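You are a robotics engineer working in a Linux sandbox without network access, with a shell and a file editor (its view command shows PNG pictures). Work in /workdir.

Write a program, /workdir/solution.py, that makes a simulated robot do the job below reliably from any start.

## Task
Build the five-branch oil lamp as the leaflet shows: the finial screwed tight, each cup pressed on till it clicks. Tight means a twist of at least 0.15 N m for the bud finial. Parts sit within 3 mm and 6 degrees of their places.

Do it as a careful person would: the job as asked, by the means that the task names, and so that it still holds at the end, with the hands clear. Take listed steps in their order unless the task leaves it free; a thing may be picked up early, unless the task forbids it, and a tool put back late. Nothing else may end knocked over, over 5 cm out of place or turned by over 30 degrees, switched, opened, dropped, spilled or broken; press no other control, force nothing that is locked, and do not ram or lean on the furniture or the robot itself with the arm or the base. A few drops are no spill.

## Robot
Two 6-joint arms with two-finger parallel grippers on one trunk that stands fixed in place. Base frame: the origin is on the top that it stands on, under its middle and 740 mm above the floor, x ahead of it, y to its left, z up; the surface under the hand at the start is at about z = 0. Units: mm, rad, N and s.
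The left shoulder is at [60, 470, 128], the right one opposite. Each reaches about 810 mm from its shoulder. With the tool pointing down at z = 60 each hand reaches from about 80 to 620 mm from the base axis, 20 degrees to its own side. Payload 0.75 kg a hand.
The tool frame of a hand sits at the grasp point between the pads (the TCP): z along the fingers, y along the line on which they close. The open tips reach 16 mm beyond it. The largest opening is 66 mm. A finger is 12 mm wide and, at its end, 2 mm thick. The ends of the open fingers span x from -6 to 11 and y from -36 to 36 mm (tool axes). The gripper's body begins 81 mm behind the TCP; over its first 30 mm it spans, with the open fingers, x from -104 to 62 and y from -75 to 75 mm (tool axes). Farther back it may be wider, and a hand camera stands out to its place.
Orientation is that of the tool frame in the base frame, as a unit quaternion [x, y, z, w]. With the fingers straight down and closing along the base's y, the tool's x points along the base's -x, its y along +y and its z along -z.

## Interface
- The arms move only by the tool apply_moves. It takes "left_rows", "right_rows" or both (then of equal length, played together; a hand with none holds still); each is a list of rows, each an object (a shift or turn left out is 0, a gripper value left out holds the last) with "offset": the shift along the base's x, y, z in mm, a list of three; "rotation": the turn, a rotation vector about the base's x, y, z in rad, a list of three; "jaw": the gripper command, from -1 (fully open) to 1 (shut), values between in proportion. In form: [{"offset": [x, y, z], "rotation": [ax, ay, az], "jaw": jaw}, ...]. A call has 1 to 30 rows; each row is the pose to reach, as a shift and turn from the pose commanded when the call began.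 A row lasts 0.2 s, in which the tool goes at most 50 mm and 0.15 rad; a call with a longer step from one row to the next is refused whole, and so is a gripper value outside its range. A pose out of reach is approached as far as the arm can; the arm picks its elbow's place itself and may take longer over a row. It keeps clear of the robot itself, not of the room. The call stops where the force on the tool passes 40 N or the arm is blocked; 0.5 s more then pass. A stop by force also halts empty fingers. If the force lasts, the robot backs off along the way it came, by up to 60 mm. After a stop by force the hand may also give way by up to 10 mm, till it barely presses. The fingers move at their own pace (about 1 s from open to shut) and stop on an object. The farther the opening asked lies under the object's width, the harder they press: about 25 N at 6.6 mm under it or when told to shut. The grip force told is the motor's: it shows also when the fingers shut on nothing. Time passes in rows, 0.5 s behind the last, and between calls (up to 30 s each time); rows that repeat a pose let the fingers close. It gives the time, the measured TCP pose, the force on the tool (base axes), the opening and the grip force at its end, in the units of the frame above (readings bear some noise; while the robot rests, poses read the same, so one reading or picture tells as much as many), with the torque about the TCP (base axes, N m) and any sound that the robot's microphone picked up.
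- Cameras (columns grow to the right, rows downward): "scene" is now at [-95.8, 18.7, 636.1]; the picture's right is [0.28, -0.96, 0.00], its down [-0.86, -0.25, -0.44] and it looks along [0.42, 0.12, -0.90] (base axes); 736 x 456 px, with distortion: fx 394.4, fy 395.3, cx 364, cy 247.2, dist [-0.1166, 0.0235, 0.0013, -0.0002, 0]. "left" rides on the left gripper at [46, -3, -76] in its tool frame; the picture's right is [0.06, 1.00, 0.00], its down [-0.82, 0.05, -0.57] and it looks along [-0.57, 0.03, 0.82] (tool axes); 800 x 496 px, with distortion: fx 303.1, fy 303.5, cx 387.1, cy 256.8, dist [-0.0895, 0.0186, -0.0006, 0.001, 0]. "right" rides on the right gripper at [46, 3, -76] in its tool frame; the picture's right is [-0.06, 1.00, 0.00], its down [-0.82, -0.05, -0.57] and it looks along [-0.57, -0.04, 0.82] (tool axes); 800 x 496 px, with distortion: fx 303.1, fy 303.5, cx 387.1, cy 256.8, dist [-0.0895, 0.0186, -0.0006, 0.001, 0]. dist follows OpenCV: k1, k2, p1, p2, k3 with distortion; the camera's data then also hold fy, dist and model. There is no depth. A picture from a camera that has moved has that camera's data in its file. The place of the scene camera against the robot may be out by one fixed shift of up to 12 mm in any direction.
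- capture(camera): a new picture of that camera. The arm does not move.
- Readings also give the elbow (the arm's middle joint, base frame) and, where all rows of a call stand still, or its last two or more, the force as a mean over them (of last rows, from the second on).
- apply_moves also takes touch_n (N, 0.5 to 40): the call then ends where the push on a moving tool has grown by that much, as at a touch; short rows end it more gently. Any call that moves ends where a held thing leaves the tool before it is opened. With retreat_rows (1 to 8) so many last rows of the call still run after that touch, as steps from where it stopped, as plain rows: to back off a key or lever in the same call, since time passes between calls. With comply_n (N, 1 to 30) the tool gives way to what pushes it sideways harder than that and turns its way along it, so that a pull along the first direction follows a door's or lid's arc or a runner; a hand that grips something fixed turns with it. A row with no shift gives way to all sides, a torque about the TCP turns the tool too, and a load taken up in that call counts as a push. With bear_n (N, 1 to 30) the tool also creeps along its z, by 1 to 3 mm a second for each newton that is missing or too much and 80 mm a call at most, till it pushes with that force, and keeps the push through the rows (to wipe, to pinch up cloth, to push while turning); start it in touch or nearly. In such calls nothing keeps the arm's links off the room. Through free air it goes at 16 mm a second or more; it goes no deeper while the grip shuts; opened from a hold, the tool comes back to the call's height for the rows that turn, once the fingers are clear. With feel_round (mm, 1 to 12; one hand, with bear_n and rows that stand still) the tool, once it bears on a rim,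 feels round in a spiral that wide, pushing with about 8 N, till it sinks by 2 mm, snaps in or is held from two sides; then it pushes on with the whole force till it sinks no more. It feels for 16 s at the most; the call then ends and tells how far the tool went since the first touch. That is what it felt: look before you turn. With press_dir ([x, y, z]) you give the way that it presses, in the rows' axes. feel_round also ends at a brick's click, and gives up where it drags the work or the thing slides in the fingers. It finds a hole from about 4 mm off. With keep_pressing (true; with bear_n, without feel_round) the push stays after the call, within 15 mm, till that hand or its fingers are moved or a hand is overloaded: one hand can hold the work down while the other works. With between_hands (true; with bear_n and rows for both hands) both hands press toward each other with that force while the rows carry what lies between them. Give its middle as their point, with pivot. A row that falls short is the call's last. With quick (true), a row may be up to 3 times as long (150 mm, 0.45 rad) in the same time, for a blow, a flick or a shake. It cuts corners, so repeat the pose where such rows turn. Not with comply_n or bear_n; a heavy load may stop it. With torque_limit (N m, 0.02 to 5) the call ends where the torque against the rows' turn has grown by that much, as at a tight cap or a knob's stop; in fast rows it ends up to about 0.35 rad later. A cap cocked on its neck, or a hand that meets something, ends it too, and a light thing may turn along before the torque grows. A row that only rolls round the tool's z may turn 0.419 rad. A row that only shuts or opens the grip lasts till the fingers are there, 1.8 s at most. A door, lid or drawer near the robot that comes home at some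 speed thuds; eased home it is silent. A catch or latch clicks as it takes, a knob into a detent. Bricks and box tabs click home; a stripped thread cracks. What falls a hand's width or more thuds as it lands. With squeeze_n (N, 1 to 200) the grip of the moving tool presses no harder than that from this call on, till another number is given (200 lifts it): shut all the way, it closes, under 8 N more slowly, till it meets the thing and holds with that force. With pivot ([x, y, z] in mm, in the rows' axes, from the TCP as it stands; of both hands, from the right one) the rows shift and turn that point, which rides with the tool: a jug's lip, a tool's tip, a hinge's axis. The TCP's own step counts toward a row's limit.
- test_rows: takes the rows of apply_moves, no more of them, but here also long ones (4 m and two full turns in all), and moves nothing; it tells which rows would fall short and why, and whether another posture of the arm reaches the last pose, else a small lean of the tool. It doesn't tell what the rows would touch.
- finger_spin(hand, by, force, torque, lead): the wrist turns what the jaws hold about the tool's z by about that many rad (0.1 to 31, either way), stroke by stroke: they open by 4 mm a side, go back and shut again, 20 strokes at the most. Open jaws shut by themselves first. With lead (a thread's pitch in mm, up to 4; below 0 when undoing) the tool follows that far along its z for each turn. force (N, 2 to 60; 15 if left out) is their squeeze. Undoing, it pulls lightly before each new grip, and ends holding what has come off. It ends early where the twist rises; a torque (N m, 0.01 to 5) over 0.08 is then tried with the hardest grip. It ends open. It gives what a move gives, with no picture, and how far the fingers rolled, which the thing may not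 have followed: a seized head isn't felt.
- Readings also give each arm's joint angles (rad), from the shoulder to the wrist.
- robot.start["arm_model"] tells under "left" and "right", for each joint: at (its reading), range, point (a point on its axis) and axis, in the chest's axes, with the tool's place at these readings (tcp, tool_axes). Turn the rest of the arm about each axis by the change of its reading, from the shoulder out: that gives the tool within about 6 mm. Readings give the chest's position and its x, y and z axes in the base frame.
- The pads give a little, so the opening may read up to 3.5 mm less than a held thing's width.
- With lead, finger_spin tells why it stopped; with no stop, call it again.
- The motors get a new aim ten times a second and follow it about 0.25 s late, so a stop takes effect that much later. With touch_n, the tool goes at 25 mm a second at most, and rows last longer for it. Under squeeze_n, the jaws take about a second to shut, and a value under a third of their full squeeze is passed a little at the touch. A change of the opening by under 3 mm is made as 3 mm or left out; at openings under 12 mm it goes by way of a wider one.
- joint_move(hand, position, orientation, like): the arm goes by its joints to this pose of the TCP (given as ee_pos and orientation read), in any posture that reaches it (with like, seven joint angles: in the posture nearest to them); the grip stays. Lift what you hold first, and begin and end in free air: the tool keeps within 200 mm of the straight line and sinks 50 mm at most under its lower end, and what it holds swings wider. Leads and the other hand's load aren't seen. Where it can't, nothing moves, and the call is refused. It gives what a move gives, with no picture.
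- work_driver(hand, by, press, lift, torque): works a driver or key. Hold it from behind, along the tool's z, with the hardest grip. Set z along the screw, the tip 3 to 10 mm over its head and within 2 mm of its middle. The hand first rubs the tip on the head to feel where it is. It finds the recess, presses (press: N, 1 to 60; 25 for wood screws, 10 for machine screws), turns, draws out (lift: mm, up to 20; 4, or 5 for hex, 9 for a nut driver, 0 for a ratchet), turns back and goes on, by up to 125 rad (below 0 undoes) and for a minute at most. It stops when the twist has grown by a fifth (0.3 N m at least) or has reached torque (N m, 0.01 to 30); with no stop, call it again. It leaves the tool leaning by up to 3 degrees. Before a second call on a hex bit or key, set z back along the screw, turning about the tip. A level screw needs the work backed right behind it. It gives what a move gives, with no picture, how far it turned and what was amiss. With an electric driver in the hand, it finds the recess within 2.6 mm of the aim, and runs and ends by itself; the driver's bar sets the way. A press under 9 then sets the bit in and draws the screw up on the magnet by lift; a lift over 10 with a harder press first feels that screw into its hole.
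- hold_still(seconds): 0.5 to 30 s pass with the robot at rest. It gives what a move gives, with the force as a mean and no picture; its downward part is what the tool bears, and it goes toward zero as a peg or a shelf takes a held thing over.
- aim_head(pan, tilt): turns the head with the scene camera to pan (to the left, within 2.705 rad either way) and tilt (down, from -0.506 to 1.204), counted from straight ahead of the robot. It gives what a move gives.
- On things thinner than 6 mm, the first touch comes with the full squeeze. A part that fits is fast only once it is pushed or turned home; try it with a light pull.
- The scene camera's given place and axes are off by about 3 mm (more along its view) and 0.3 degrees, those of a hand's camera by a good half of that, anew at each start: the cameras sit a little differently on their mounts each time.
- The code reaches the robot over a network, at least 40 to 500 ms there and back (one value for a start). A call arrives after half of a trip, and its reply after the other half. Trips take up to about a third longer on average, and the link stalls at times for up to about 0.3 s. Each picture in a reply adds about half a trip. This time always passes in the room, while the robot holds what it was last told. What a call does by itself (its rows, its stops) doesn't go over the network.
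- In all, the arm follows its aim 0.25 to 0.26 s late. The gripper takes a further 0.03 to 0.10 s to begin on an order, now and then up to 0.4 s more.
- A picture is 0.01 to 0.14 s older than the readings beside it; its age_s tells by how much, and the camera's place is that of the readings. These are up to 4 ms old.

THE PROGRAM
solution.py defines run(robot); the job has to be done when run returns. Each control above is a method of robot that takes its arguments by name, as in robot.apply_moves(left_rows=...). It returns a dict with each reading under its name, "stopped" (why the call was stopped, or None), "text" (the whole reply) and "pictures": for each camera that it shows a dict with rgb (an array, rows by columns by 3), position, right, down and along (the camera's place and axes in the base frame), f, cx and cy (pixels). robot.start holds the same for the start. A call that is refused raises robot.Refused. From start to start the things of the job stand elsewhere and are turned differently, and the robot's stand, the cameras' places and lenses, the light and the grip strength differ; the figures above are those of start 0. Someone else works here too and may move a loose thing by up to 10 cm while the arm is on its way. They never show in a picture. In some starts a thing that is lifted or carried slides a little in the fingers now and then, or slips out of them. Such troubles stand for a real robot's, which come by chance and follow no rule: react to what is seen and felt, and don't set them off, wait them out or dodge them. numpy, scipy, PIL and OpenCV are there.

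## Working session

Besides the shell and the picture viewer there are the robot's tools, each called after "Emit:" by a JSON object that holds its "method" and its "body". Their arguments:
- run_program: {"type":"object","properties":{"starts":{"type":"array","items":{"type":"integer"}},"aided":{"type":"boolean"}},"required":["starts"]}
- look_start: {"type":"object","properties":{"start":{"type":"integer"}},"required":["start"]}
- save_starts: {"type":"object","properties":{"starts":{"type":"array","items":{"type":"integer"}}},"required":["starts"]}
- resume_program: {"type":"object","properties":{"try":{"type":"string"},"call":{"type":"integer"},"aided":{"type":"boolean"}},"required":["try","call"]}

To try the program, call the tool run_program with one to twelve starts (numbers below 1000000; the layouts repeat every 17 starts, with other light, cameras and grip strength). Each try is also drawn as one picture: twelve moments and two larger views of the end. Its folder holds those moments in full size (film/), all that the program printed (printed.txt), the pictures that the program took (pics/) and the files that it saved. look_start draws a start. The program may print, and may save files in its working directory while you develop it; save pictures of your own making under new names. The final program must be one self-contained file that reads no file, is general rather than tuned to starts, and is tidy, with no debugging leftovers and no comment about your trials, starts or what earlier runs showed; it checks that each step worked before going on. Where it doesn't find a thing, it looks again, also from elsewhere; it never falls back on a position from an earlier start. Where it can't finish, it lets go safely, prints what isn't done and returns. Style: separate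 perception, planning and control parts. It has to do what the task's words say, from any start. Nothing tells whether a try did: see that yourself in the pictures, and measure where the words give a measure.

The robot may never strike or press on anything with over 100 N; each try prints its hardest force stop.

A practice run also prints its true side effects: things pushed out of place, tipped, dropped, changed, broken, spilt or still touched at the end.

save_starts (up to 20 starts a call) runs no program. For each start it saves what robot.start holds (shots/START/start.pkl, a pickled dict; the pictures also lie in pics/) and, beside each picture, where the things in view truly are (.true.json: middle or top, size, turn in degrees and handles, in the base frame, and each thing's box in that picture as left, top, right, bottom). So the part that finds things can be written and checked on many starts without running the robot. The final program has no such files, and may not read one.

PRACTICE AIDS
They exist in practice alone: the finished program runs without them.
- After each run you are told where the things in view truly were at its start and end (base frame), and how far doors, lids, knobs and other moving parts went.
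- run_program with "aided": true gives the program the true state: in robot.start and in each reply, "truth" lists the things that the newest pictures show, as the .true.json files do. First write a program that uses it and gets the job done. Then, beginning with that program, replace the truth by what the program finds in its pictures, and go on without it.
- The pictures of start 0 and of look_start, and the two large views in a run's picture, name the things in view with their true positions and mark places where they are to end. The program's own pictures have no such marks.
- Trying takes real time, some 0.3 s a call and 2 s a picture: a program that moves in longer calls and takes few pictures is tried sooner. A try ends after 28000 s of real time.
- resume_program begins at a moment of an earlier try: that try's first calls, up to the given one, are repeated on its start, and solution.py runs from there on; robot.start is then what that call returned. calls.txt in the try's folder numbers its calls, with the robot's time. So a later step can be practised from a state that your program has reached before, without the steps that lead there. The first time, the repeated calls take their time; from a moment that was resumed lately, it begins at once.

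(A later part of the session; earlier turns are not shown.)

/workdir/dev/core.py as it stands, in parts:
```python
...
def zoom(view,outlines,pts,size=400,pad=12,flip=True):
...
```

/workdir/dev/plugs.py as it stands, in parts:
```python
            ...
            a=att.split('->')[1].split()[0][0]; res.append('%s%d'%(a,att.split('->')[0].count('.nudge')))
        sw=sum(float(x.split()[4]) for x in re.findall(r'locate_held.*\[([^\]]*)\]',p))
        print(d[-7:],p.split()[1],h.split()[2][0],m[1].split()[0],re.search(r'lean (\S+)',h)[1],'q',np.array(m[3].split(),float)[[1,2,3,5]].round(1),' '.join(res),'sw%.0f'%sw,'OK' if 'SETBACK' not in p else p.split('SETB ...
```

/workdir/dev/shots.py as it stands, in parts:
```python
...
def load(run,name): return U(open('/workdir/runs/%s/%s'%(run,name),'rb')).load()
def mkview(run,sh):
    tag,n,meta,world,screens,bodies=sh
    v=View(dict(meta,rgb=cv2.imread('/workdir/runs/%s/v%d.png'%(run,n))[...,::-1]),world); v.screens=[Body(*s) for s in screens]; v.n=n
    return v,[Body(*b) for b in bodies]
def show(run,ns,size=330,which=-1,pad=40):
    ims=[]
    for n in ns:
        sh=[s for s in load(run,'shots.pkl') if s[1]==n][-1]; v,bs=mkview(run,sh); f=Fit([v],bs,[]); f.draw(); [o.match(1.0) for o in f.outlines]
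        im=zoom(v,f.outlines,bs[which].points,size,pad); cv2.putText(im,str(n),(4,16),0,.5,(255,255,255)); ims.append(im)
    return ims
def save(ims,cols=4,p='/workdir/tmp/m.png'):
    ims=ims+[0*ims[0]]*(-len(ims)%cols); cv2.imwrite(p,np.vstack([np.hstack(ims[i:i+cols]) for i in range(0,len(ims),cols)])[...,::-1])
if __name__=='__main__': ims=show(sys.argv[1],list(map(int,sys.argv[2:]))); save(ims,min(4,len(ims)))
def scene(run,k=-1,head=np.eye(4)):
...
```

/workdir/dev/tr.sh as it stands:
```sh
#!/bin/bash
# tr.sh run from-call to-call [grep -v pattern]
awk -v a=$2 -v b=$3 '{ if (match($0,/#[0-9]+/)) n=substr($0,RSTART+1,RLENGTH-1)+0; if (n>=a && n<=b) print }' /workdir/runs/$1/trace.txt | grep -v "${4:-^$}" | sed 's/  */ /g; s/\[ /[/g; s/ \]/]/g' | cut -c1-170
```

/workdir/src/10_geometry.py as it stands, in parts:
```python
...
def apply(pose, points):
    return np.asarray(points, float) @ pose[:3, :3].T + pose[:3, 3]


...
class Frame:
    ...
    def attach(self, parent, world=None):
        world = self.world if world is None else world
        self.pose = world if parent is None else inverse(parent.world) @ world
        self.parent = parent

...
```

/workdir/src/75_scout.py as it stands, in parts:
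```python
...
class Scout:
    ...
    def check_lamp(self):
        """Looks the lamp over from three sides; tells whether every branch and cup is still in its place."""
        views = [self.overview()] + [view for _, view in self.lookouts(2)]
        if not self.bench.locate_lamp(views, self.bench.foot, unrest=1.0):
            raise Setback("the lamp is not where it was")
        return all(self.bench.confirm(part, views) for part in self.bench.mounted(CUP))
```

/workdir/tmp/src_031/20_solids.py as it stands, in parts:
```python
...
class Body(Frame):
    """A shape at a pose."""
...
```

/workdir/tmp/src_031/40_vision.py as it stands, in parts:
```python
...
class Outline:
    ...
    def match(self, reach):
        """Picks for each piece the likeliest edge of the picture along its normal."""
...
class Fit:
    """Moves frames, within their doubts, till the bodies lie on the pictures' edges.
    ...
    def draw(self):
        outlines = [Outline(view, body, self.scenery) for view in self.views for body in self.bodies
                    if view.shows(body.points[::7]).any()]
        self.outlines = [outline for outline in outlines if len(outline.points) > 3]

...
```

```bash
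cd /workdir/dev && cat > plugview.py <<'E'
from shots import *
def lampview(run,S,n):
    sh=[s for s in S if s[1]==n and s[0]=='locate_held'][-1]; v,(b,)=mkview(run,sh)
    lamp=[Body(*x) for x in [s for s in S if s[1]<=n and s[0]=='locate_lamp'][-1][5]]
    for x in lamp[1:]: x.attach(lamp[0])
    return v,b,lamp
if __name__=='__main__':
    ims=[]
    for a in sys.argv[1:]:
        run,n=a.split(':'); S=load(run,'shots.pkl'); n=[s[1] for s in S if s[0]=='locate_held' and s[1]>=int(n)][0]; v,b,lamp=lampview(run,S,n)
        f=Fit([v],lamp+[b],[]); f.draw(); [o.match(1.0) for o in f.outlines]
        im=zoom(v,f.outlines,apply(b.world,[[-12,0,-13],[12,0,10],[0,15,0],[0,-15,0]]),440,35); cv2.putText(im,run+' %d'%n,(4,16),0,.5,(255,255,255)); ims.append(im)
    save(ims,3)
E
python plugview.py 036_start5:735 036_start16:1045 036_start16:660 036_start13:915 036_start8:545 036_start13:1230; cd ..; dev/tr.sh 036_start5 694 750 | sed 's/locate_held \(v[0-9]*\) True \[[^]]*\]/\1/; s/ ex .*//' | grep -v "^ v7[2-4]"
```

```text
 carry #694 t1790
 .swing #696 miss [-0.46 -1.11 -1.24] F [-1.3 0.2 1.2] p0.1
 .swing #697 miss [-2.03 -0.71 -0.51] F [-15.6 16.7 -6.3] p-7.4
 gauge #697 t1811
 .glide #698 miss [-0.02 -0.47 0. 0.2 -0.05 -0.02] F [-16.3 17.2 -6.2] p-7.3
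 .glide #700 miss [0.29 -0.73 0.66 0.19 -0.11 0.24] F [12.7 -13.6 0.8] p-0.3
 .glide #702 miss [2.29 0.35 -0.59 0.29 -0.25 0.06] F [-15.5 16. -6.2] p-7.3
 v703 0.93 [0.15 -0.2 -0.07 0.07 -0.02 0.02]
 locate_lamp v703 True [0.85 0.92 0.89] 0.94 [0.19 0.23 0.14 0. 0. 0.] [-0.02 -0.04 0.11 0. 0. 0.43]
 plug #703 t1826
 .glide #704 miss [0.28 -1.46 1.54 -0.12 -0.31 0.24] F [16.2 -16.6 0.9] p-0.2
 v705 0.82 [0.66 0.03 0.31 0.11 0.77 -0.22]
 sink #705 t1833
 .nudge #706 [0.12 -0.42 -3.] at [-0.8 0.16 6.72] F [15.3 -15.7 1.] p-0.1
 .nudge #707 [0.56 -0.11 -3.] at [-0.67 0. 6.84] F [10.6 -11.8 0.4] p-0.7
 .nudge #708 [0.47 -0. -3.] at [-0.88 0.06 3.32] F [12.7 -14.5 0.7] p-0.4
 .nudge #709 [0.61 -0.04 -1.66] at [0.09 -0.12 -0.44] F [15.1 -16.6 -0.2] p-1.3
 .nudge #710 [-0.07 0.09 -1.2] at [0.17 -0.18 -0.27] F [12.2 -13.1 0.3] p-0.8
 .nudge #711 [-0.12 0.13 -1.2] at [0.28 -0.14 -0.47] F [6.1 -6. -1.5] p-2.6
 .nudge #712 [-0.19 0.1 -1.2] at [-0.02 0.3 -0.26] F [1.1 -2.4 -2.5] p-3.6
 .nudge #713 [0.01 -0.21 -1.2] at [0.09 0.28 -0.51] F [14.1 -15. 2.8] p1.7
 .nudge #714 [-0.06 -0.19 -1.2] at [-0.02 0.35 -0.81] F [7.9 -7.1 -1.3] p-2.4
 .nudge #715 [0.01 -0.24 -1.2] at [0.01 0.29 -0.59] F [-1.4 1. -3.2] p-4.3
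 .nudge #716 [-0.01 -0.2 -1.2] at [-0.09 0.19 -0.39] F [2.5 -3.2 -1.7] p-2.8
 .nudge #717 [0.06 -0.13 -1.2] at [0.89 -1.03 -0.63] F [12.3 -12.2 4.] p2.9
 .nudge #718 [-0.62 0.72 -0.3] at [0.86 -1.07 -0.6] F [3.7 -4.4 -1.3] p-2.4
 .nudge #719 [-0.6 0.75 -0.3] at [0.46 -1.07 -0.6] F [11.3 -12.6 2.2] p1.1
 .nudge #720 [-0.32 0.75 -0.3] at [-0.11 -0.12 -0.55] F [3.4 -4.3 -0.3] p-1.4
 .nudge #721 [0.08 0.08 -1.2] at [-0.33 0.01 -0.56] F [10.4 -10.3 1.6] p0.5
 .nudge #722 [0.23 -0.01 -1.2] at [-0.48 0.17 -0.63] F [9.5 -10. 3.3] p2.2
 .nudge #723 [0.34 -0.12 -1.2] at [-0.61 0.23 -0.65] F [8.4 -8.6 3.1] p2.0
 .nudge #724 [0.43 -0.16 -1.2] at [-0.61 0.23 -0.65] F [7. -6.4 4.8] p3.7
 -> False
 rub #724 t1877
 .nudge #726 [-0.08 0.7 0.4] at [-0.56 0.11 -0.71] F [11.8 -11.9 7.] p6.2
 .nudge #728 [-0.08 0.7 1.] at [-0.54 0.07 -0.71] F [11. -12.8 4.1] p3.3
 .nudge #730 [-0.08 0.7 0.4] at [-0.7 0.31 -0.69] F [11.2 -11.9 3.6] p3.5
 .nudge #732 [-0.08 0.7 0.4] at [-2.07 3.7 -1.45] F [-7.4 6.2 -4.4] p-4.0
 .nudge #734 [-0.08 0.7 0.4] at [-1.7 3.67 -1.19] F [-5.8 4.9 -3.6] p4.8
 .nudge #736 [-0.08 0.7 0.72] at [-1.66 3.74 -1.11] F [4.5 -5.2 -0.2] p8.2
 .nudge #738 [-0.08 0.7 1.] at [-1.58 3.93 -1.08] F [2.9 -4.6 -1.] p7.4
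 .nudge #740 [-0.08 0.7 1.] at [-1.42 5.92 -0.54] F [-6.7 4.5 -3.] p5.4
 .nudge #742 [-0.08 0.7 0.96] at [-1.65 6.4 -0.08] F [2.7 -3.1 -0.2] p8.2
 .nudge #744 [-0.08 0.7 1.] at [-2.21 6.92 0.31] F [-3. 1.3 -3.1] p5.3
 .nudge #746 [-0.08 0.7 0.92] at [-2.6 9.01 3.14] F [-6.8 6.7 -3.7] p4.7
 .nudge #748 [-0.08 0.7 0.68] at [-2.32 9.17 3.42] F [3. -4.6 -0.6] p7.8
 -> False
 .glide #749 miss [0.26 -1.59 2.38 -0. -0. -0.02] F [-0.4 -1.2 -6.8] p1.6
 .glide #750 miss [1.33 -0.39 -0.5 0.06 0.03 0.29] F [-15.3 16.7 -5.6] p2.8
 v751 0.82 [-0.18 0.02 -0.05 -0.03 -0.23 -0.01]
```

View /workdir/tmp/m.png

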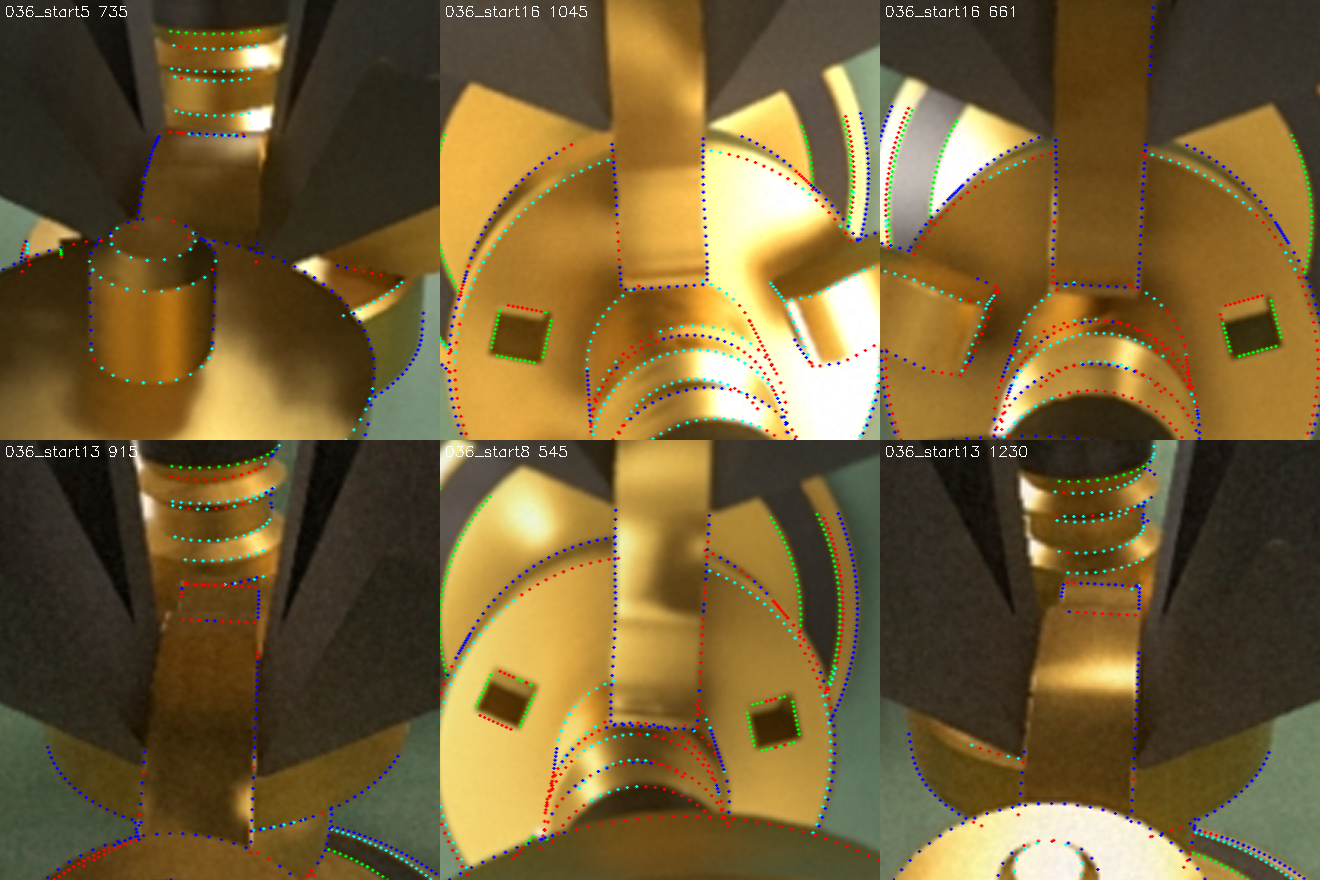

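```bash
cd /workdir; wc -l src/*; cat src/70_control.py
```

```text
   115 src/10_geometry.py
    68 src/15_kinematics.py
   271 src/20_solids.py
    88 src/30_parts.py
   271 src/40_vision.py
   211 src/50_finding.py
   222 src/55_bench.py
    69 src/60_grips.py
   329 src/65_planning.py
   184 src/70_control.py
   100 src/75_scout.py
   115 src/80_porter.py
   182 src/85_fitter.py
   117 src/90_job.py
  2342 total
# ======================================================================================
# Control, part 1: driving one soft arm
# ======================================================================================


class Setback(Exception):
    """A step did not go as meant; it may be tried again after a fresh look."""


class Arm:
    """Keeps track of one arm and leads it so that the tool, not just the command, arrives."""

    ROW_SHIFT, ROW_TURN, MOST_ROWS = 40.0, 0.135, 30
    BREAKAWAY = 0.0008  # the joint motion that is worth taking up the whole of a joint's friction for
    LEAST_DRAG, MOST_DRAG = 2.0, 10.0  # the upward force that the joints' friction feigns on the way down
    THINNEST = 4.0  # fingers that shut farther than this are empty
    SMOOTH_JOINTS = [0, 2, 4]  # the others stick too much for small steps

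    def __init__(self, robot, name):
        self.robot, self.name = robot, name
        self.linkage = self.nominal = Linkage(SHOULDERS[name])
        self.hand, self.held, self.drag = Frame(np.eye(4)), None, self.LEAST_DRAG
        self.shut = self.clicked = False
        self.read(robot.start)
        self.aim = self.joints + self.sag(self.joints)
        self.linkage = Linkage(SHOULDERS[name], inverse(self.pose) @ camera_pose(robot.start["pictures"][name]))
        self.parking = self.nominal.posture(0, 250, 290)

    @property
    def pose(self):
        return self.hand.pose

    @property
    def parked(self):
        return abs(self.joints - self.parking).max() < 0.1

    @property
    def squeezing(self):
        return self.shut and self.opening > self.THINNEST

    @property
    def lag(self):
        """How far each joint's command lies beyond what merely bears the arm's weight."""
        return self.aim - self.sag(self.joints) - self.joints

    @property
    def load(self):
        return WEIGHTS[self.held.shape] if self.held else 0.0

    @property
    def pressure(self):
        """About how hard the tool bears down, beyond the drag of the joints."""
        return self.force[2] + self.load - self.drag

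    def load_bodies(self):
        return [Body(self.held.shape, self.held.world)] if self.held else []

    def sag(self, joints):
        shoulder, elbow = self.linkage.levers(joints)
        return 1e-5 * np.array([0, 1000 - (7.6 + 0.55 * self.load) * shoulder, -(2.4 + 0.25 * self.load) * elbow, 0, 0, 0])

    def friction(self, joints):
        """The lag that each joint can be trusted to bear without moving."""
        return 0.00085 * np.array([1, 2.5 + 0.04 * self.linkage.levers(joints)[0], 6, 1, 1, 1])

    def excess(self):
        """The part of the lag that friction does not account for."""
        friction = self.friction(self.joints)
        return self.lag - np.clip(self.lag, -friction, friction)

    def locate(self, measured_pose):
        self.joints = self.nominal.joints(measured_pose)
        self.hand.pose = self.linkage.pose(self.joints)

    def read(self, reply):
        position, orientation, self.opening, force, torque = (
            reply[f"{self.name}_{key}"] for key in ("ee_pos", "orientation", "opening", "wrist_force", "wrist_torque"))
        self.force, self.torque = np.array(force, float), np.array(torque, float)
        heard = " ".join(line for line in reply["text"].splitlines() if line.startswith("heard"))
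        self.clicked |= "snap" in heard or "click" in heard
        self.locate(from_twist([*position, *Rotation.from_quat(orientation).as_rotvec()]))

    def look(self):
        picture = self.robot.capture(camera=self.name)["pictures"][self.name]
        self.locate(camera_pose(picture) @ inverse(self.linkage.mount))
        view = View(picture, self.linkage.camera(self.joints))
        view.screens = arm_bodies(self.linkage, self.joints, self.opening)[3:]
        for finger in view.screens:
            finger.attach(view)
        return view

    def send(self, aims, opening=None):
        """Commands the joint angles one after the other, splitting steps that are too long for one row."""
        rows = [self.aim]
        for aim in aims:
            step = difference(self.nominal.pose(aim), self.nominal.pose(rows[-1]))
            count = int(max(norm(step[:3]) / 47, norm(step[3:]) / 0.144)) + 1
            rows.extend(np.linspace(rows[-1], aim, count + 1)[1:])
        for first in range(1, len(rows), self.MOST_ROWS):
            self.play(rows[first:first + self.MOST_ROWS], opening)

    def play(self, aims, opening):
        begin = self.nominal.pose(self.aim)
        steps = [difference(self.nominal.pose(aim), begin).tolist() for aim in aims]
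        rows = [{"offset": step[:3], "rotation": step[3:]} for step in steps]
        if opening is not None:
            rows[0]["jaw"] = float(np.clip(1 - 2 * opening / OPEN, -1, 1))
            self.shut = opening == 0
        reply = self.robot.apply_moves(**{f"{self.name}_rows": rows})
        self.read(reply)
        self.aim = self.joints if reply["stopped"] else aims[-1]
        if self.held and not self.squeezing:
            name, self.held = self.held.shape.name, None
            raise Setback(f"the {name} slipped out of the fingers")
        if reply["stopped"]:
            raise Setback(reply["stopped"])

    def anchor(self):
        """Commands the present aim outright; rows only add steps to it, and a stop leaves it unknown."""
        pose = self.nominal.pose(self.aim)
        with suppress(self.robot.Refused):
            self.read(self.robot.joint_move(hand=self.name, position=pose[:3, 3].tolist(),
                                            orientation=Rotation.from_matrix(pose[:3, :3]).as_quat().tolist()))

    def follow(self, path, opening=None):
        """Leads the joints along the path; the command runs ahead by what sag and friction take."""
        lag, before, aims = self.lag - self.excess(), self.joints, []
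        for joints in path:
            friction = self.friction(joints)
            lag = np.clip(lag + friction * (joints - before) / self.BREAKAWAY, -friction, friction)
            aims.append(joints + self.sag(joints) + lag)
            before = joints
        self.send(aims, opening)

    def swing(self, goal, opening=None):
        """Moves straight in joint space through free air, easing in and out."""
        probes = [self.linkage.pose(joints) for joints in np.linspace(self.joints, goal, 9)]
        steps = np.array([difference(after, before) for before, after in zip(probes, probes[1:])])
        rows = 8 * max(norm(steps[:, :3], axis=1).max() / self.ROW_SHIFT,
                       norm(steps[:, 3:], axis=1).max() / self.ROW_TURN)
        shares = np.cumsum([0.5] + [1] * int(max(rows - 0.3, 0)) + [0.6, 0.2, 0])
        self.follow(self.joints + np.outer(shares / shares[-1], goal - self.joints), opening)
        self.aim = self.aim - self.excess()

    def glide(self, goal, pace=15.0):
        """Moves the tool on a straight line, by so many mm a row."""
        step = difference(goal, self.pose)
        if norm(step[3:]) < 0.005:
            step[3:] = 0
        count = int(max(norm(step[:3]) / pace, norm(step[3:]) / self.ROW_TURN)) + 1
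        shares = np.minimum(np.arange(1, count + 2) / count, 1)
        self.follow(self.linkage.joints(np.array([displaced(self.pose, share * step) for share in shares])))

    def nudge(self, step, point=None):
        """Shifts a point that rides with the tool (else the TCP) by a few mm; the tool's lean gives a little."""
        local = np.zeros(3) if point is None else apply(inverse(self.pose), point)
        axes = np.eye(6)[self.SMOOTH_JOINTS]
        rates = np.array([apply(self.linkage.pose(self.joints + 1e-4 * axis), local) - apply(self.pose, local)
                          for axis in axes]) / 1e-4
        aim = self.aim + np.linalg.solve(rates @ rates.T + 100 * np.eye(3), rates @ step) @ axes
        self.send([aim, aim])

    def push(self, step):
        """Shifts the command, whatever the tool does: against something the push grows with it."""
        aim = self.nominal.joints(shift(*step) @ self.nominal.pose(self.aim))
        self.send([aim, aim])

    def roll(self, angle):
        count = int(abs(angle) / self.ROW_TURN) + 1
        self.send(self.aim + np.outer(np.arange(1, count + 1) / count, [0, 0, 0, 0, 0, angle]))

    def trim(self, goal, sideways=1.2, upward=1.5):
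        """Takes out what is left of the way to the goal."""
        for _ in range(6):
            miss = difference(goal, self.pose)[:3]
            if norm(miss[:2]) < sideways and abs(miss[2]) < upward:
                return
            if norm(miss) > 5:
                self.glide(goal, 5)
            else:
                self.nudge(0.8 * miss)

    def grip(self, opening):
        self.send([self.aim], opening)
```

```bash
cd /workdir; cat src/85_fitter.py
```

```text
# ======================================================================================
# Control, part 4: mounting parts and fastening them
# ======================================================================================


class Fitter(Porter):
    STROKE = 2.36  # the wrist rolls this far to either side
    # The finial is tight once the twist, which reads about 0.04 N m high, averages this over so many readings.
    TIGHT = ((0.3, 1), (0.24, 3), (0.2, 8))
    HARDEST_PRESS = 32.0

    def gauge(self, arm, station):
        """Measures the seat from three places side by side, and then what is held."""
        room, middle, views = self.planner.room(arm), shift(*station.lead) @ station.pose @ inverse(arm.held.pose), []
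        for side in (1, -1):
            across = side * middle[:3, 1]
            arm.glide(shift(*across * room.free_way(middle, across, 40, arm.opening, arm.held, margin=8)) @ middle)
            views.append(arm.look())
            views[-1].screens += arm.load_bodies()
        arm.glide(middle)
        views.append(arm.look())
        self.check_hold(arm, views[-1])
        views[-1].screens += arm.load_bodies()
        bearer = station.seat.parent
        if not self.bench.locate_lamp(views, bearer):
            self.bench.lose(bearer, views[-1])
            raise Setback("the lamp is not where it was")
        if bearer.shape is BRANCH and not self.bench.confirm(bearer, views):
            raise Setback("a branch has left its socket")

    def poise(self, arm, pose):
        """Holds the part in a pose; one that is round keeps its turn about its axis."""
        if arm.held.shape is not BRANCH:
            pose = pose @ turn(z=heading((inverse(pose) @ arm.held.world)[:3, 0]))
        arm.glide(pose @ inverse(arm.held.pose), 6)

    def check_room(self, move):
        arm = move.arm
        if not self.planner.room(arm).allows(move.station.pose @ inverse(arm.held.pose), move.grip.opening, margin=0):
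            raise Setback(f"the {arm.held.shape.name} has slid too far in the fingers")

    def enter(self, arm, mouth, depth):
        """Sets the hole in the held part's underside over a peg whose top is at the mouth (a pose)."""
        ahead = unit(arm.pose[:3, 0] * [1, 1, 0])
        for along, across in ((0, 0), (1.3, 0), (-1.3, 0), (0, 1.3), (0, -1.3), (2.6, 0), (-2.6, 0)):
            self.poise(arm, mouth @ shift(z=10))
            self.check_hold(arm)
            if self.sink(arm, np.zeros(3), mouth[:3, 3] + along * ahead + across * np.cross(UP, ahead), depth):
                self.check_hold(arm)
                if (mouth - arm.held.world)[2, 3] > depth - 1:
                    return
        raise Setback(f"the {arm.held.shape.name} does not go on")

    def leave(self, move, height=0.0):
        """Lets go of the part on its seat."""
        part, seat = move.part, move.station.seat
        part.attach(seat, seat.world @ from_twist([0, 0, height, 0, 0, heading((inverse(seat.world) @ part.world)[:, 0])]))
        self.bench.mount(part)
        self.release(move.arm, move.grip.opening, FASTENING.get(part.shape, [move.grip])[0].approach)

    def inspect(self, move):
        views = [move.arm.look()]
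        if not (self.bench.locate_lamp(views, move.part) & self.bench.confirm(move.part, views)):
            raise Setback(f"the {move.part.shape.name} does not sit in its place")

    def stack(self, move):
        """Threads a part onto the rod and leads it down as far as the hand can go."""
        arm, part, seat = move.arm, move.part, move.station.seat
        self.enter(arm, self.bench.foot.world @ shift(z=ROD_TOP), 4)
        height = (part.world - seat.world)[2, 3]
        lowest = max(height - self.planner.room(arm).free_way(arm.pose, -UP, height, move.grip.opening, margin=2), 3)
        for stride in (8, 14, 22, 32, 42, 50):
            height = max(height - stride, lowest)
            self.poise(arm, seat.world @ shift(z=height))
            if height <= lowest:
                break
        self.leave(move)
        self.inspect(move)

    def start_thread(self, move):
        arm, top = move.arm, self.bench.foot.world @ shift(z=ROD_TOP)
        self.enter(arm, top, 3)
        self.sink(arm, np.zeros(3), top[:3, 3], 8)
        self.stroke(arm, [])
        self.leave(move, height=5)

    def stroke(self, arm, twists):
        """Rolls the wrist to the end of its way, noting the twists; tells whether the finial came tight."""
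        while arm.joints[5] < self.STROKE - 0.06:
            arm.roll(min(0.12 if twists and twists[-1] > 0.1 else 0.4, self.STROKE + 0.04 - arm.joints[5]))
            twists.append(abs(arm.torque[2]))
            if any(sum(twists[-count:]) > count * limit for limit, count in self.TIGHT):
                return True
        return False

    def screw(self, move):
        arm, finial, twists = move.arm, move.part, []
        for _ in range(13):
            arm.roll(-FINIAL.period * round((arm.joints[5] + self.STROKE) / FINIAL.period))
            arm.trim(shift(*(finial.world @ move.grip.pose - arm.pose)[:3, 3]) @ arm.pose, 0.7, 2)
            self.grasp(move)
            tight = self.stroke(arm, twists)
            height = 0 if tight else max(finial.pose[2, 3] - 0.7, 0)
            finial.pose = shift(z=height) @ turn(z=heading((inverse(finial.parent.world) @ arm.pose @ inverse(move.grip.pose))[:, 0]))
            arm.grip(move.grip.opening)
            if tight:
                return True
        return False

    def rub(self, arm, tip, direction, level):
        """Draws the tip of what is held lightly along what it rests on; tells whether it sank to the level."""
        for _ in range(12):
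            before = apply(arm.held.world, tip)
            self.check_hold(arm)
            point = apply(arm.held.world, tip)
            if point[2] < level:
                return True
            if point[2] > before[2] + 0.5:  # it gives way in the fingers, so the push is harder than it feels
                arm.drag -= max(4 - arm.pressure, 0)
            arm.nudge(0.7 * direction + UP * np.clip(0.4 * (arm.pressure - 3), -1, 1), point)
        return False

    def plug(self, move):
        """Lands the tenon on a corner, short of the socket, and draws it along till it drops in."""
        arm, part, seat = move.arm, move.part, move.station.seat.world
        tip = -TENON_LENGTH * UP
        for side in (1, -1, 1, -1):
            corner = unit(np.array([1.0, side, 0]))
            landing = seat @ from_twist([*-2.2 * corner, *0.1 * np.cross(UP, corner)])
            self.poise(arm, shift(z=11) @ landing @ shift(*-tip))
            self.check_hold(arm)
            self.sink(arm, tip, landing[:3, 3], 1, force=3)
            if self.rub(arm, tip, seat[:3, :3] @ corner, seat[2, 3] - 3):
                self.poise(arm, seat @ shift(z=(part.world - seat)[2, 3] - 2))
                self.sink(arm, tip, seat[:3, 3], TENON_LENGTH + 1.5)
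                self.check_hold(arm)
                if (part.world - seat)[2, 3] < 1.2:
                    self.leave(move)
                    return self.inspect(move)
            arm.glide(shift(z=seat[2, 3] + 11 - apply(part.world, tip)[2]) @ arm.pose, 6)
            self.check_room(move)
        raise Setback("the tenon does not go in")

    def set_cup(self, move):
        arm, top = move.arm, move.station.seat.world @ shift(z=PIN_TOP - PIN_SEAT)
        self.enter(arm, top, 3)
        self.leave(move, height=1)

    def press(self, move):
        """Pushes a cup home with the tips of the shut fingers on its floor; tells whether it clicked."""
        arm = move.arm
        for _ in range(24):
            if arm.clicked or arm.force[2] > self.HARDEST_PRESS:
                break
            arm.push(-2.0 * UP)
        return arm.clicked

    def fasten(self, move):
        part = move.part
        self.bench.unfastened[part] += 1
        self.close_in(move)
        if self.screw(move) if part.shape is FINIAL else self.press(move):
            del self.bench.unfastened[part]
        self.withdraw(move.arm)
        if part.shape is CUP:
            self.inspect(move)

    def perform(self, move):
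        """Picks a part up and sets it down or mounts it."""
        arm, shape, station = move.arm, move.part.shape, move.station
        self.pick(move)
        if station.seat is None:
            return self.set_down(arm, station, move.grip.opening)
        if shape is FINIAL:
            roll = arm.linkage.joints(station.pose @ move.grip.pose)[5]
            station = station._replace(pose=station.pose @ turn(z=roll + self.STROKE))
        for hand in self.arms:
            hand.clicked = False
        self.carry(arm, station)
        self.gauge(arm, station)
        self.check_room(move)
        {FINIAL: self.start_thread, BRANCH: self.plug, CUP: self.set_cup}.get(shape, self.stack)(move)
```

```bash
cd /workdir; cat src/80_porter.py src/90_job.py src/75_scout.py
```

```text
# ======================================================================================
# Control, part 3: carrying parts
# ======================================================================================


class Porter(Scout):
    def close_in(self, move):
        """Brings the hand to a part, looking at the part on the way."""
        arm, part, grip = move.arm, move.part, move.grip
        part.pose = part.pose @ move.spin
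        self.park(other for other in self.arms if other is not arm)
        self.travel(arm, arm.linkage.joints(part.world @ grip.pose @ shift(z=-grip.approach)), grip.opening)
        views, self.bench.witnesses = [], []
        for way in (0.3 * grip.approach, 0):
            views.append(arm.look())
            if not (self.bench.locate_lamp(views, part) if part.parent else self.bench.locate(part, views)):
                self.bench.lose(part, views[-1])
                raise Setback(f"the {part.shape.name} is not where it was")
            arm.glide(shift(z=1) @ part.world @ grip.pose @ shift(z=-way), 4 + way / 2)
        arm.trim(part.world @ grip.pose)

    def grasp(self, move):
        move.arm.grip(0)
        if abs(move.arm.opening - move.grip.width + 1) > 3.5:
            move.arm.grip(move.grip.opening)
            raise Setback(f"the fingers did not get hold of the {move.part.shape.name}")

    def pick(self, move):
        arm, part, grip = move.arm, move.part, move.grip
        self.close_in(move)
        self.grasp(move)
        pads = shift(*PAD)  # they square the part up, but for what lies in their own plane
        left = to_twist(inverse(arm.pose @ pads) @ part.world @ grip.pose @ pads) * [1, 0, 1, 0, 1, 0]
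        part.attach(arm.hand, arm.pose @ pads @ from_twist(left) @ inverse(grip.pose @ pads))
        self.bench.loose.remove(part)
        arm.held = part
        arm.glide(shift(z=50) @ arm.pose, 10)
        self.check_hold(arm)

    def check_hold(self, arm, view=None):
        if not self.bench.locate_held(arm.held, view or arm.look()):
            raise Setback(f"the {arm.held.shape.name} does not show in the hand as it should")

    def carry(self, arm, station):
        """Brings what the arm holds into the free air at a station."""
        arm.drag = arm.LEAST_DRAG
        self.travel(arm, arm.linkage.joints(shift(*station.lead) @ station.pose @ inverse(arm.held.pose)))

    def sink(self, arm, tip, mouth, depth, sideways=0.7, force=5.5):
        """Lowers the tip of what is held in small steps to so far under the mouth; False if it meets something."""
        for _ in range(30):
            point = apply(arm.held.world, tip)
            miss, height = (mouth - point)[:2], (point - mouth)[2]
            if height < -depth:
                return True
            if height > 2:
                arm.drag = min(arm.drag + max(arm.pressure, 0), arm.MOST_DRAG)
            if arm.pressure > force:
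                return False
            steering = height > -1.5
            down = np.clip(abs(height) / 2, 1.2, 3) * (not steering or norm(miss) < sideways + 0.4 * max(height, 0))
            arm.nudge([*(0.7 * miss * steering), -max(down, 0.3)], point)
        return False

    def release(self, arm, opening, way=APPROACH):
        """Opens the fingers; what they held must have been given its new place."""
        arm.held = None
        arm.grip(opening)
        self.withdraw(arm, way)

    def set_down(self, arm, station, opening):
        part, middle = arm.held, apply(station.pose, arm.held.shape.middle)
        self.carry(arm, station)
        if self.bench.locate_held(part, arm.look()):
            arm.glide(shift(z=6) @ station.pose @ inverse(part.pose), 8)
        self.sink(arm, part.shape.middle, middle, 0.3, sideways=4)
        part.attach(None, shift(*(part.middle - middle)[:2]) @ station.pose)
        self.bench.loose.append(part)
        self.release(arm, opening)
        self.bench.locate(part, [arm.look()])

    def put_away(self, arm):
        station = self.planner.place_for_load(arm)
        if station is None:
            raise Setback(f"there is no place to set the {arm.held.shape.name} down")
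        self.set_down(arm, station, min(arm.opening + 20, OPEN))

    def slide_foot(self, move):
        arm, foot = move.arm, move.part
        self.close_in(move)
        self.grasp(move)
        step = (move.station.pose - foot.world)[:2, 3]
        goal, begin = shift(*step) @ arm.pose, arm.pose
        for _ in range(int(norm(step) / 2) + 2):
            left = difference(goal, arm.pose)[:2]
            if left @ unit(step) < 2:
                break
            arm.push([*(unit(left) * min(norm(left), 8)), 0])
        arm.glide(arm.pose)
        foot.pose = shift(*difference(arm.pose, begin)[:2]) @ foot.pose
        self.release(arm, move.grip.opening)
        if not self.bench.locate(foot, [arm.look()]):
            raise Setback("the foot did not come along")

    def retreat(self):
        """After a setback, brings each hand into free air: up with what it carries, else open and back."""
        for arm in self.arms:
            if arm.held and not arm.parked:
                arm.grip(0)
                x, y, z = (arm.held.world - self.bench.foot.world)[:3, 3]
                arm.glide(shift(z=max(35, (ROD_TOP + 25 - z) * (np.hypot(x, y) < 8))) @ arm.pose, 8)
            elif not arm.parked:
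                if arm.squeezing:
                    arm.grip(min(arm.opening + 18, OPEN))
                self.withdraw(arm)
# ======================================================================================
# The job
# ======================================================================================


class Job:
    """Builds the lamp in the leaflet's order; every step begins with a fresh look at how things stand."""

    PATIENCE = 16  # steps in a row that may leave the lamp as it was
    MOST_SLIDES, MOST_FASTENINGS = 3, 4

    def __init__(self, robot):
        self.fitter = Fitter(robot)
        self.bench, self.planner = self.fitter.bench, self.fitter.planner
        self.setbacks = (Setback, robot.Refused)
        self.upset = self.finished = False
        self.slides = 0

    def attempt(self, action):
        try:
            if self.upset:
                self.fitter.retreat()
            self.upset = False
            action()
        except self.setbacks as setback:
            print(f"Setback: {setback}")
            self.upset = True
        return not self.upset

    def make(self, skill, move):
        """Carries a move out; a way to hold the part that fails comes dearer the next time."""
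        try:
            skill(move)
        except Setback:
            self.planner.grudges[move.arm, move.grip] += 0.5
            raise

    def empty_hands(self):
        for arm in self.fitter.arms:
            if arm.held:
                self.fitter.take_stock()
                self.fitter.put_away(arm)
        self.fitter.take_stock()

    def step(self):
        bench = self.bench
        if not self.fitter.surveyed:
            self.fitter.survey()
        self.empty_hands()
        shape = FOOT if bench.lamp_lost else bench.next_shape()
        if shape is FOOT or not self.fasten():
            if shape is None:
                self.finished = self.fitter.check_lamp()
            elif not bench.lying(shape):
                self.fitter.search(shape)
            elif not self.arrange(shape):
                self.mount(shape)
                self.fasten()

    def fasten(self):
        """Screws tight or presses home what is only set on so far; tells whether there was such a part."""
        for part, tries in self.bench.unfastened.items():
            if tries < self.MOST_FASTENINGS and (move := self.planner.reach(part, FASTENING[part.shape])):
                self.make(self.fitter.fasten, move)
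                return True
        return False

    def arrange(self, shape):
        """Brings the bare foot within easy reach, and parts out from under the branches to come."""
        bench, planner, moves = self.bench, self.planner, ()
        if shape is BULB and self.slides < self.MOST_SLIDES:
            step, blocking = planner.best_stand()
            track = [Body(FOOT, shift(*share * step) @ bench.foot.world) for share in (0.5, 1)]
            moves = (planner.move_aside(part, track) for part in blocking)
            if step.any() and not blocking and (move := planner.reach(bench.foot, GRIPS[FOOT], step)):
                self.slides += 1
                self.make(self.fitter.slide_foot, move)
                return True
        elif shape is BRANCH:
            moves = map(planner.move_aside, filter(planner.is_shut_in, bench.loose))
        if move := next(filter(None, moves), None):
            self.make(self.fitter.perform, move)
        return bool(move)

    def mount(self, shape):
        """Brings a part of that shape one move nearer to its seat, or else clears the room round one."""
        bench, planner = self.bench, self.planner
        parts = sorted(bench.lying(shape), key=lambda part: norm(part.middle - bench.foot.middle))
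        neighbours = [body for body in bench.loose if any(0 < norm(body.middle - part.middle) < 100 for part in parts)]
        move = next(filter(None, chain(map(planner.next_move, parts), map(planner.move_aside, neighbours))), None)
        if not move:
            raise Setback(f"there is no way to bring a {shape.name} to its place")
        self.make(self.fitter.perform, move)

    def work(self):
        built = idle = 0
        while not self.finished and idle < self.PATIENCE:
            self.attempt(self.step)
            idle += 1
            if len(self.bench.lamp) > built:
                built, idle = len(self.bench.lamp), 0
                self.planner.grudges.clear()
        for _ in range(3):
            if self.finished or self.attempt(self.empty_hands):
                break

    def report(self):
        undone = [f"{shape.name} not mounted" for shape in self.bench.kit_without(self.bench.lamp)]
        undone += [f"{part.shape.name} not {'tight' if part.shape is FINIAL else 'heard to click'}"
                   for part in self.bench.unfastened]
        print("Not done: " + ", ".join(undone) if undone else "The lamp is built.")


def run(robot):
    job = Job(robot)
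    job.work()
    job.report()
# ======================================================================================
# Control, part 2: getting about and looking round
# ======================================================================================


class Scout:
    """Both arms, one at work while the other is parked, and the head."""

    # Bearing toward the other arm, distance, height, pitch, sway and roll of a hand that looks over the table.
    LOOKOUTS = ((0.95, 250, 290, -0.2, 0, 0), (0.6, 400, 260, 0, 0, -1.3), (0.15, 380, 130, 0.1, 0, -1.4),
                (0.7, 240, 140, 0.2, 0.45, 0), (0.7, 240, 140, 0.2, -0.45, 0), (0.95, 400, 260, 0, 0, 1.5),
                (1.25, 400, 250, -0.1, 0, 0.3))
    HEAD_TILT = 1.0

    def __init__(self, robot):
        self.robot = robot
        self.arms = [Arm(robot, name) for name in SHOULDERS]
        self.bench = Bench(self.arms)
        self.planner = Planner(self.bench, self.arms)
        self.head_pan, self.head_error = None, np.eye(4)
        self.surveyed = False

    def travel(self, arm, goal, opening=None):
        route = self.planner.room(arm).route(arm.joints, goal, max(arm.opening, opening or 0), arm.held)
        if route is None:
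            raise Setback("there is no free way for the arm")
        for joints in route:
            arm.swing(joints, opening)

    def park(self, arms):
        for arm in arms:
            if not arm.parked:
                self.travel(arm, arm.parking)
                arm.anchor()

    def withdraw(self, arm, way=APPROACH):
        """Draws the empty hand back from what lies at its fingers."""
        near = [body for body in self.bench.loose + self.bench.lamp if body.distance(apply(arm.pose, PAD)) < 10]
        way = self.planner.room(arm, near).free_way(arm.pose, -arm.pose[:3, 2], way, arm.opening, margin=-2)
        arm.glide(arm.pose @ shift(z=-way), 12)

    def overview(self, pan=0.0):
        if pan != self.head_pan:
            self.robot.aim_head(pan=pan, tilt=self.HEAD_TILT)
            self.head_pan = pan
        picture = self.robot.capture(camera="scene")["pictures"]["scene"]
        view = View(picture, self.head_error @ camera_pose(picture))
        for arm in self.arms:
            view.screens += arm_bodies(arm.linkage, arm.joints, arm.opening)[1:] + arm.load_bodies()
        return view

    def lookouts(self, count=None):
        """Each arm in turn, with pictures of its camera from all over its side of the table."""
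        for arm in self.arms:
            inward = -np.sign(arm.linkage.shoulder[1])
            for lookout in self.LOOKOUTS[:count]:
                joints = arm.linkage.posture(*np.multiply(lookout, [inward, 1, 1, 1, inward, inward]))
                if not arm.held and self.planner.room(arm).clearance(joints, OPEN) > 20:
                    self.travel(arm, joints, OPEN)
                    yield arm, arm.look()
            self.park([arm])

    def survey(self):
        """Raises the arms out of the way, finds all things and measures the robot's own errors by them."""
        for arm in self.arms if self.head_pan is None else ():
            arm.swing(arm.joints - [0, 0.13, 0, 0, 0, 0])
            arm.swing(arm.parking)
        self.park(self.arms)
        view = self.overview()
        given = view.pose
        self.bench.review(view)
        survey = Survey(self.bench, view)
        for arm, shot in self.lookouts():
            survey.add(arm, shot)
        survey.finish()
        self.head_error = view.pose @ inverse(given) @ self.head_error
        self.surveyed = True

    def take_stock(self):
        self.park(self.arms)
        self.bench.review(self.overview())

    def search(self, shape):
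        """Looks for a missing part: on the table, with the hands and with the head, and then on the lamp."""
        views = [self.overview()]
        for view in chain((view for _, view in self.lookouts()), map(self.overview, (0.6, -0.6))):
            views.append(view)
            self.bench.find_missing(view, views)
            if shape not in self.bench.missing():
                return
        self.bench.find_on_lamp(shape, views)
        if shape in self.bench.missing():
            raise Setback(f"a {shape.name} is nowhere to be seen")

    def check_lamp(self):
        """Looks the lamp over from three sides; tells whether every branch and cup is still in its place."""
        views = [self.overview()] + [view for _, view in self.lookouts(2)]
        if not self.bench.locate_lamp(views, self.bench.foot, unrest=1.0):
            raise Setback("the lamp is not where it was")
        return all(self.bench.confirm(part, views) for part in self.bench.mounted(CUP))
```

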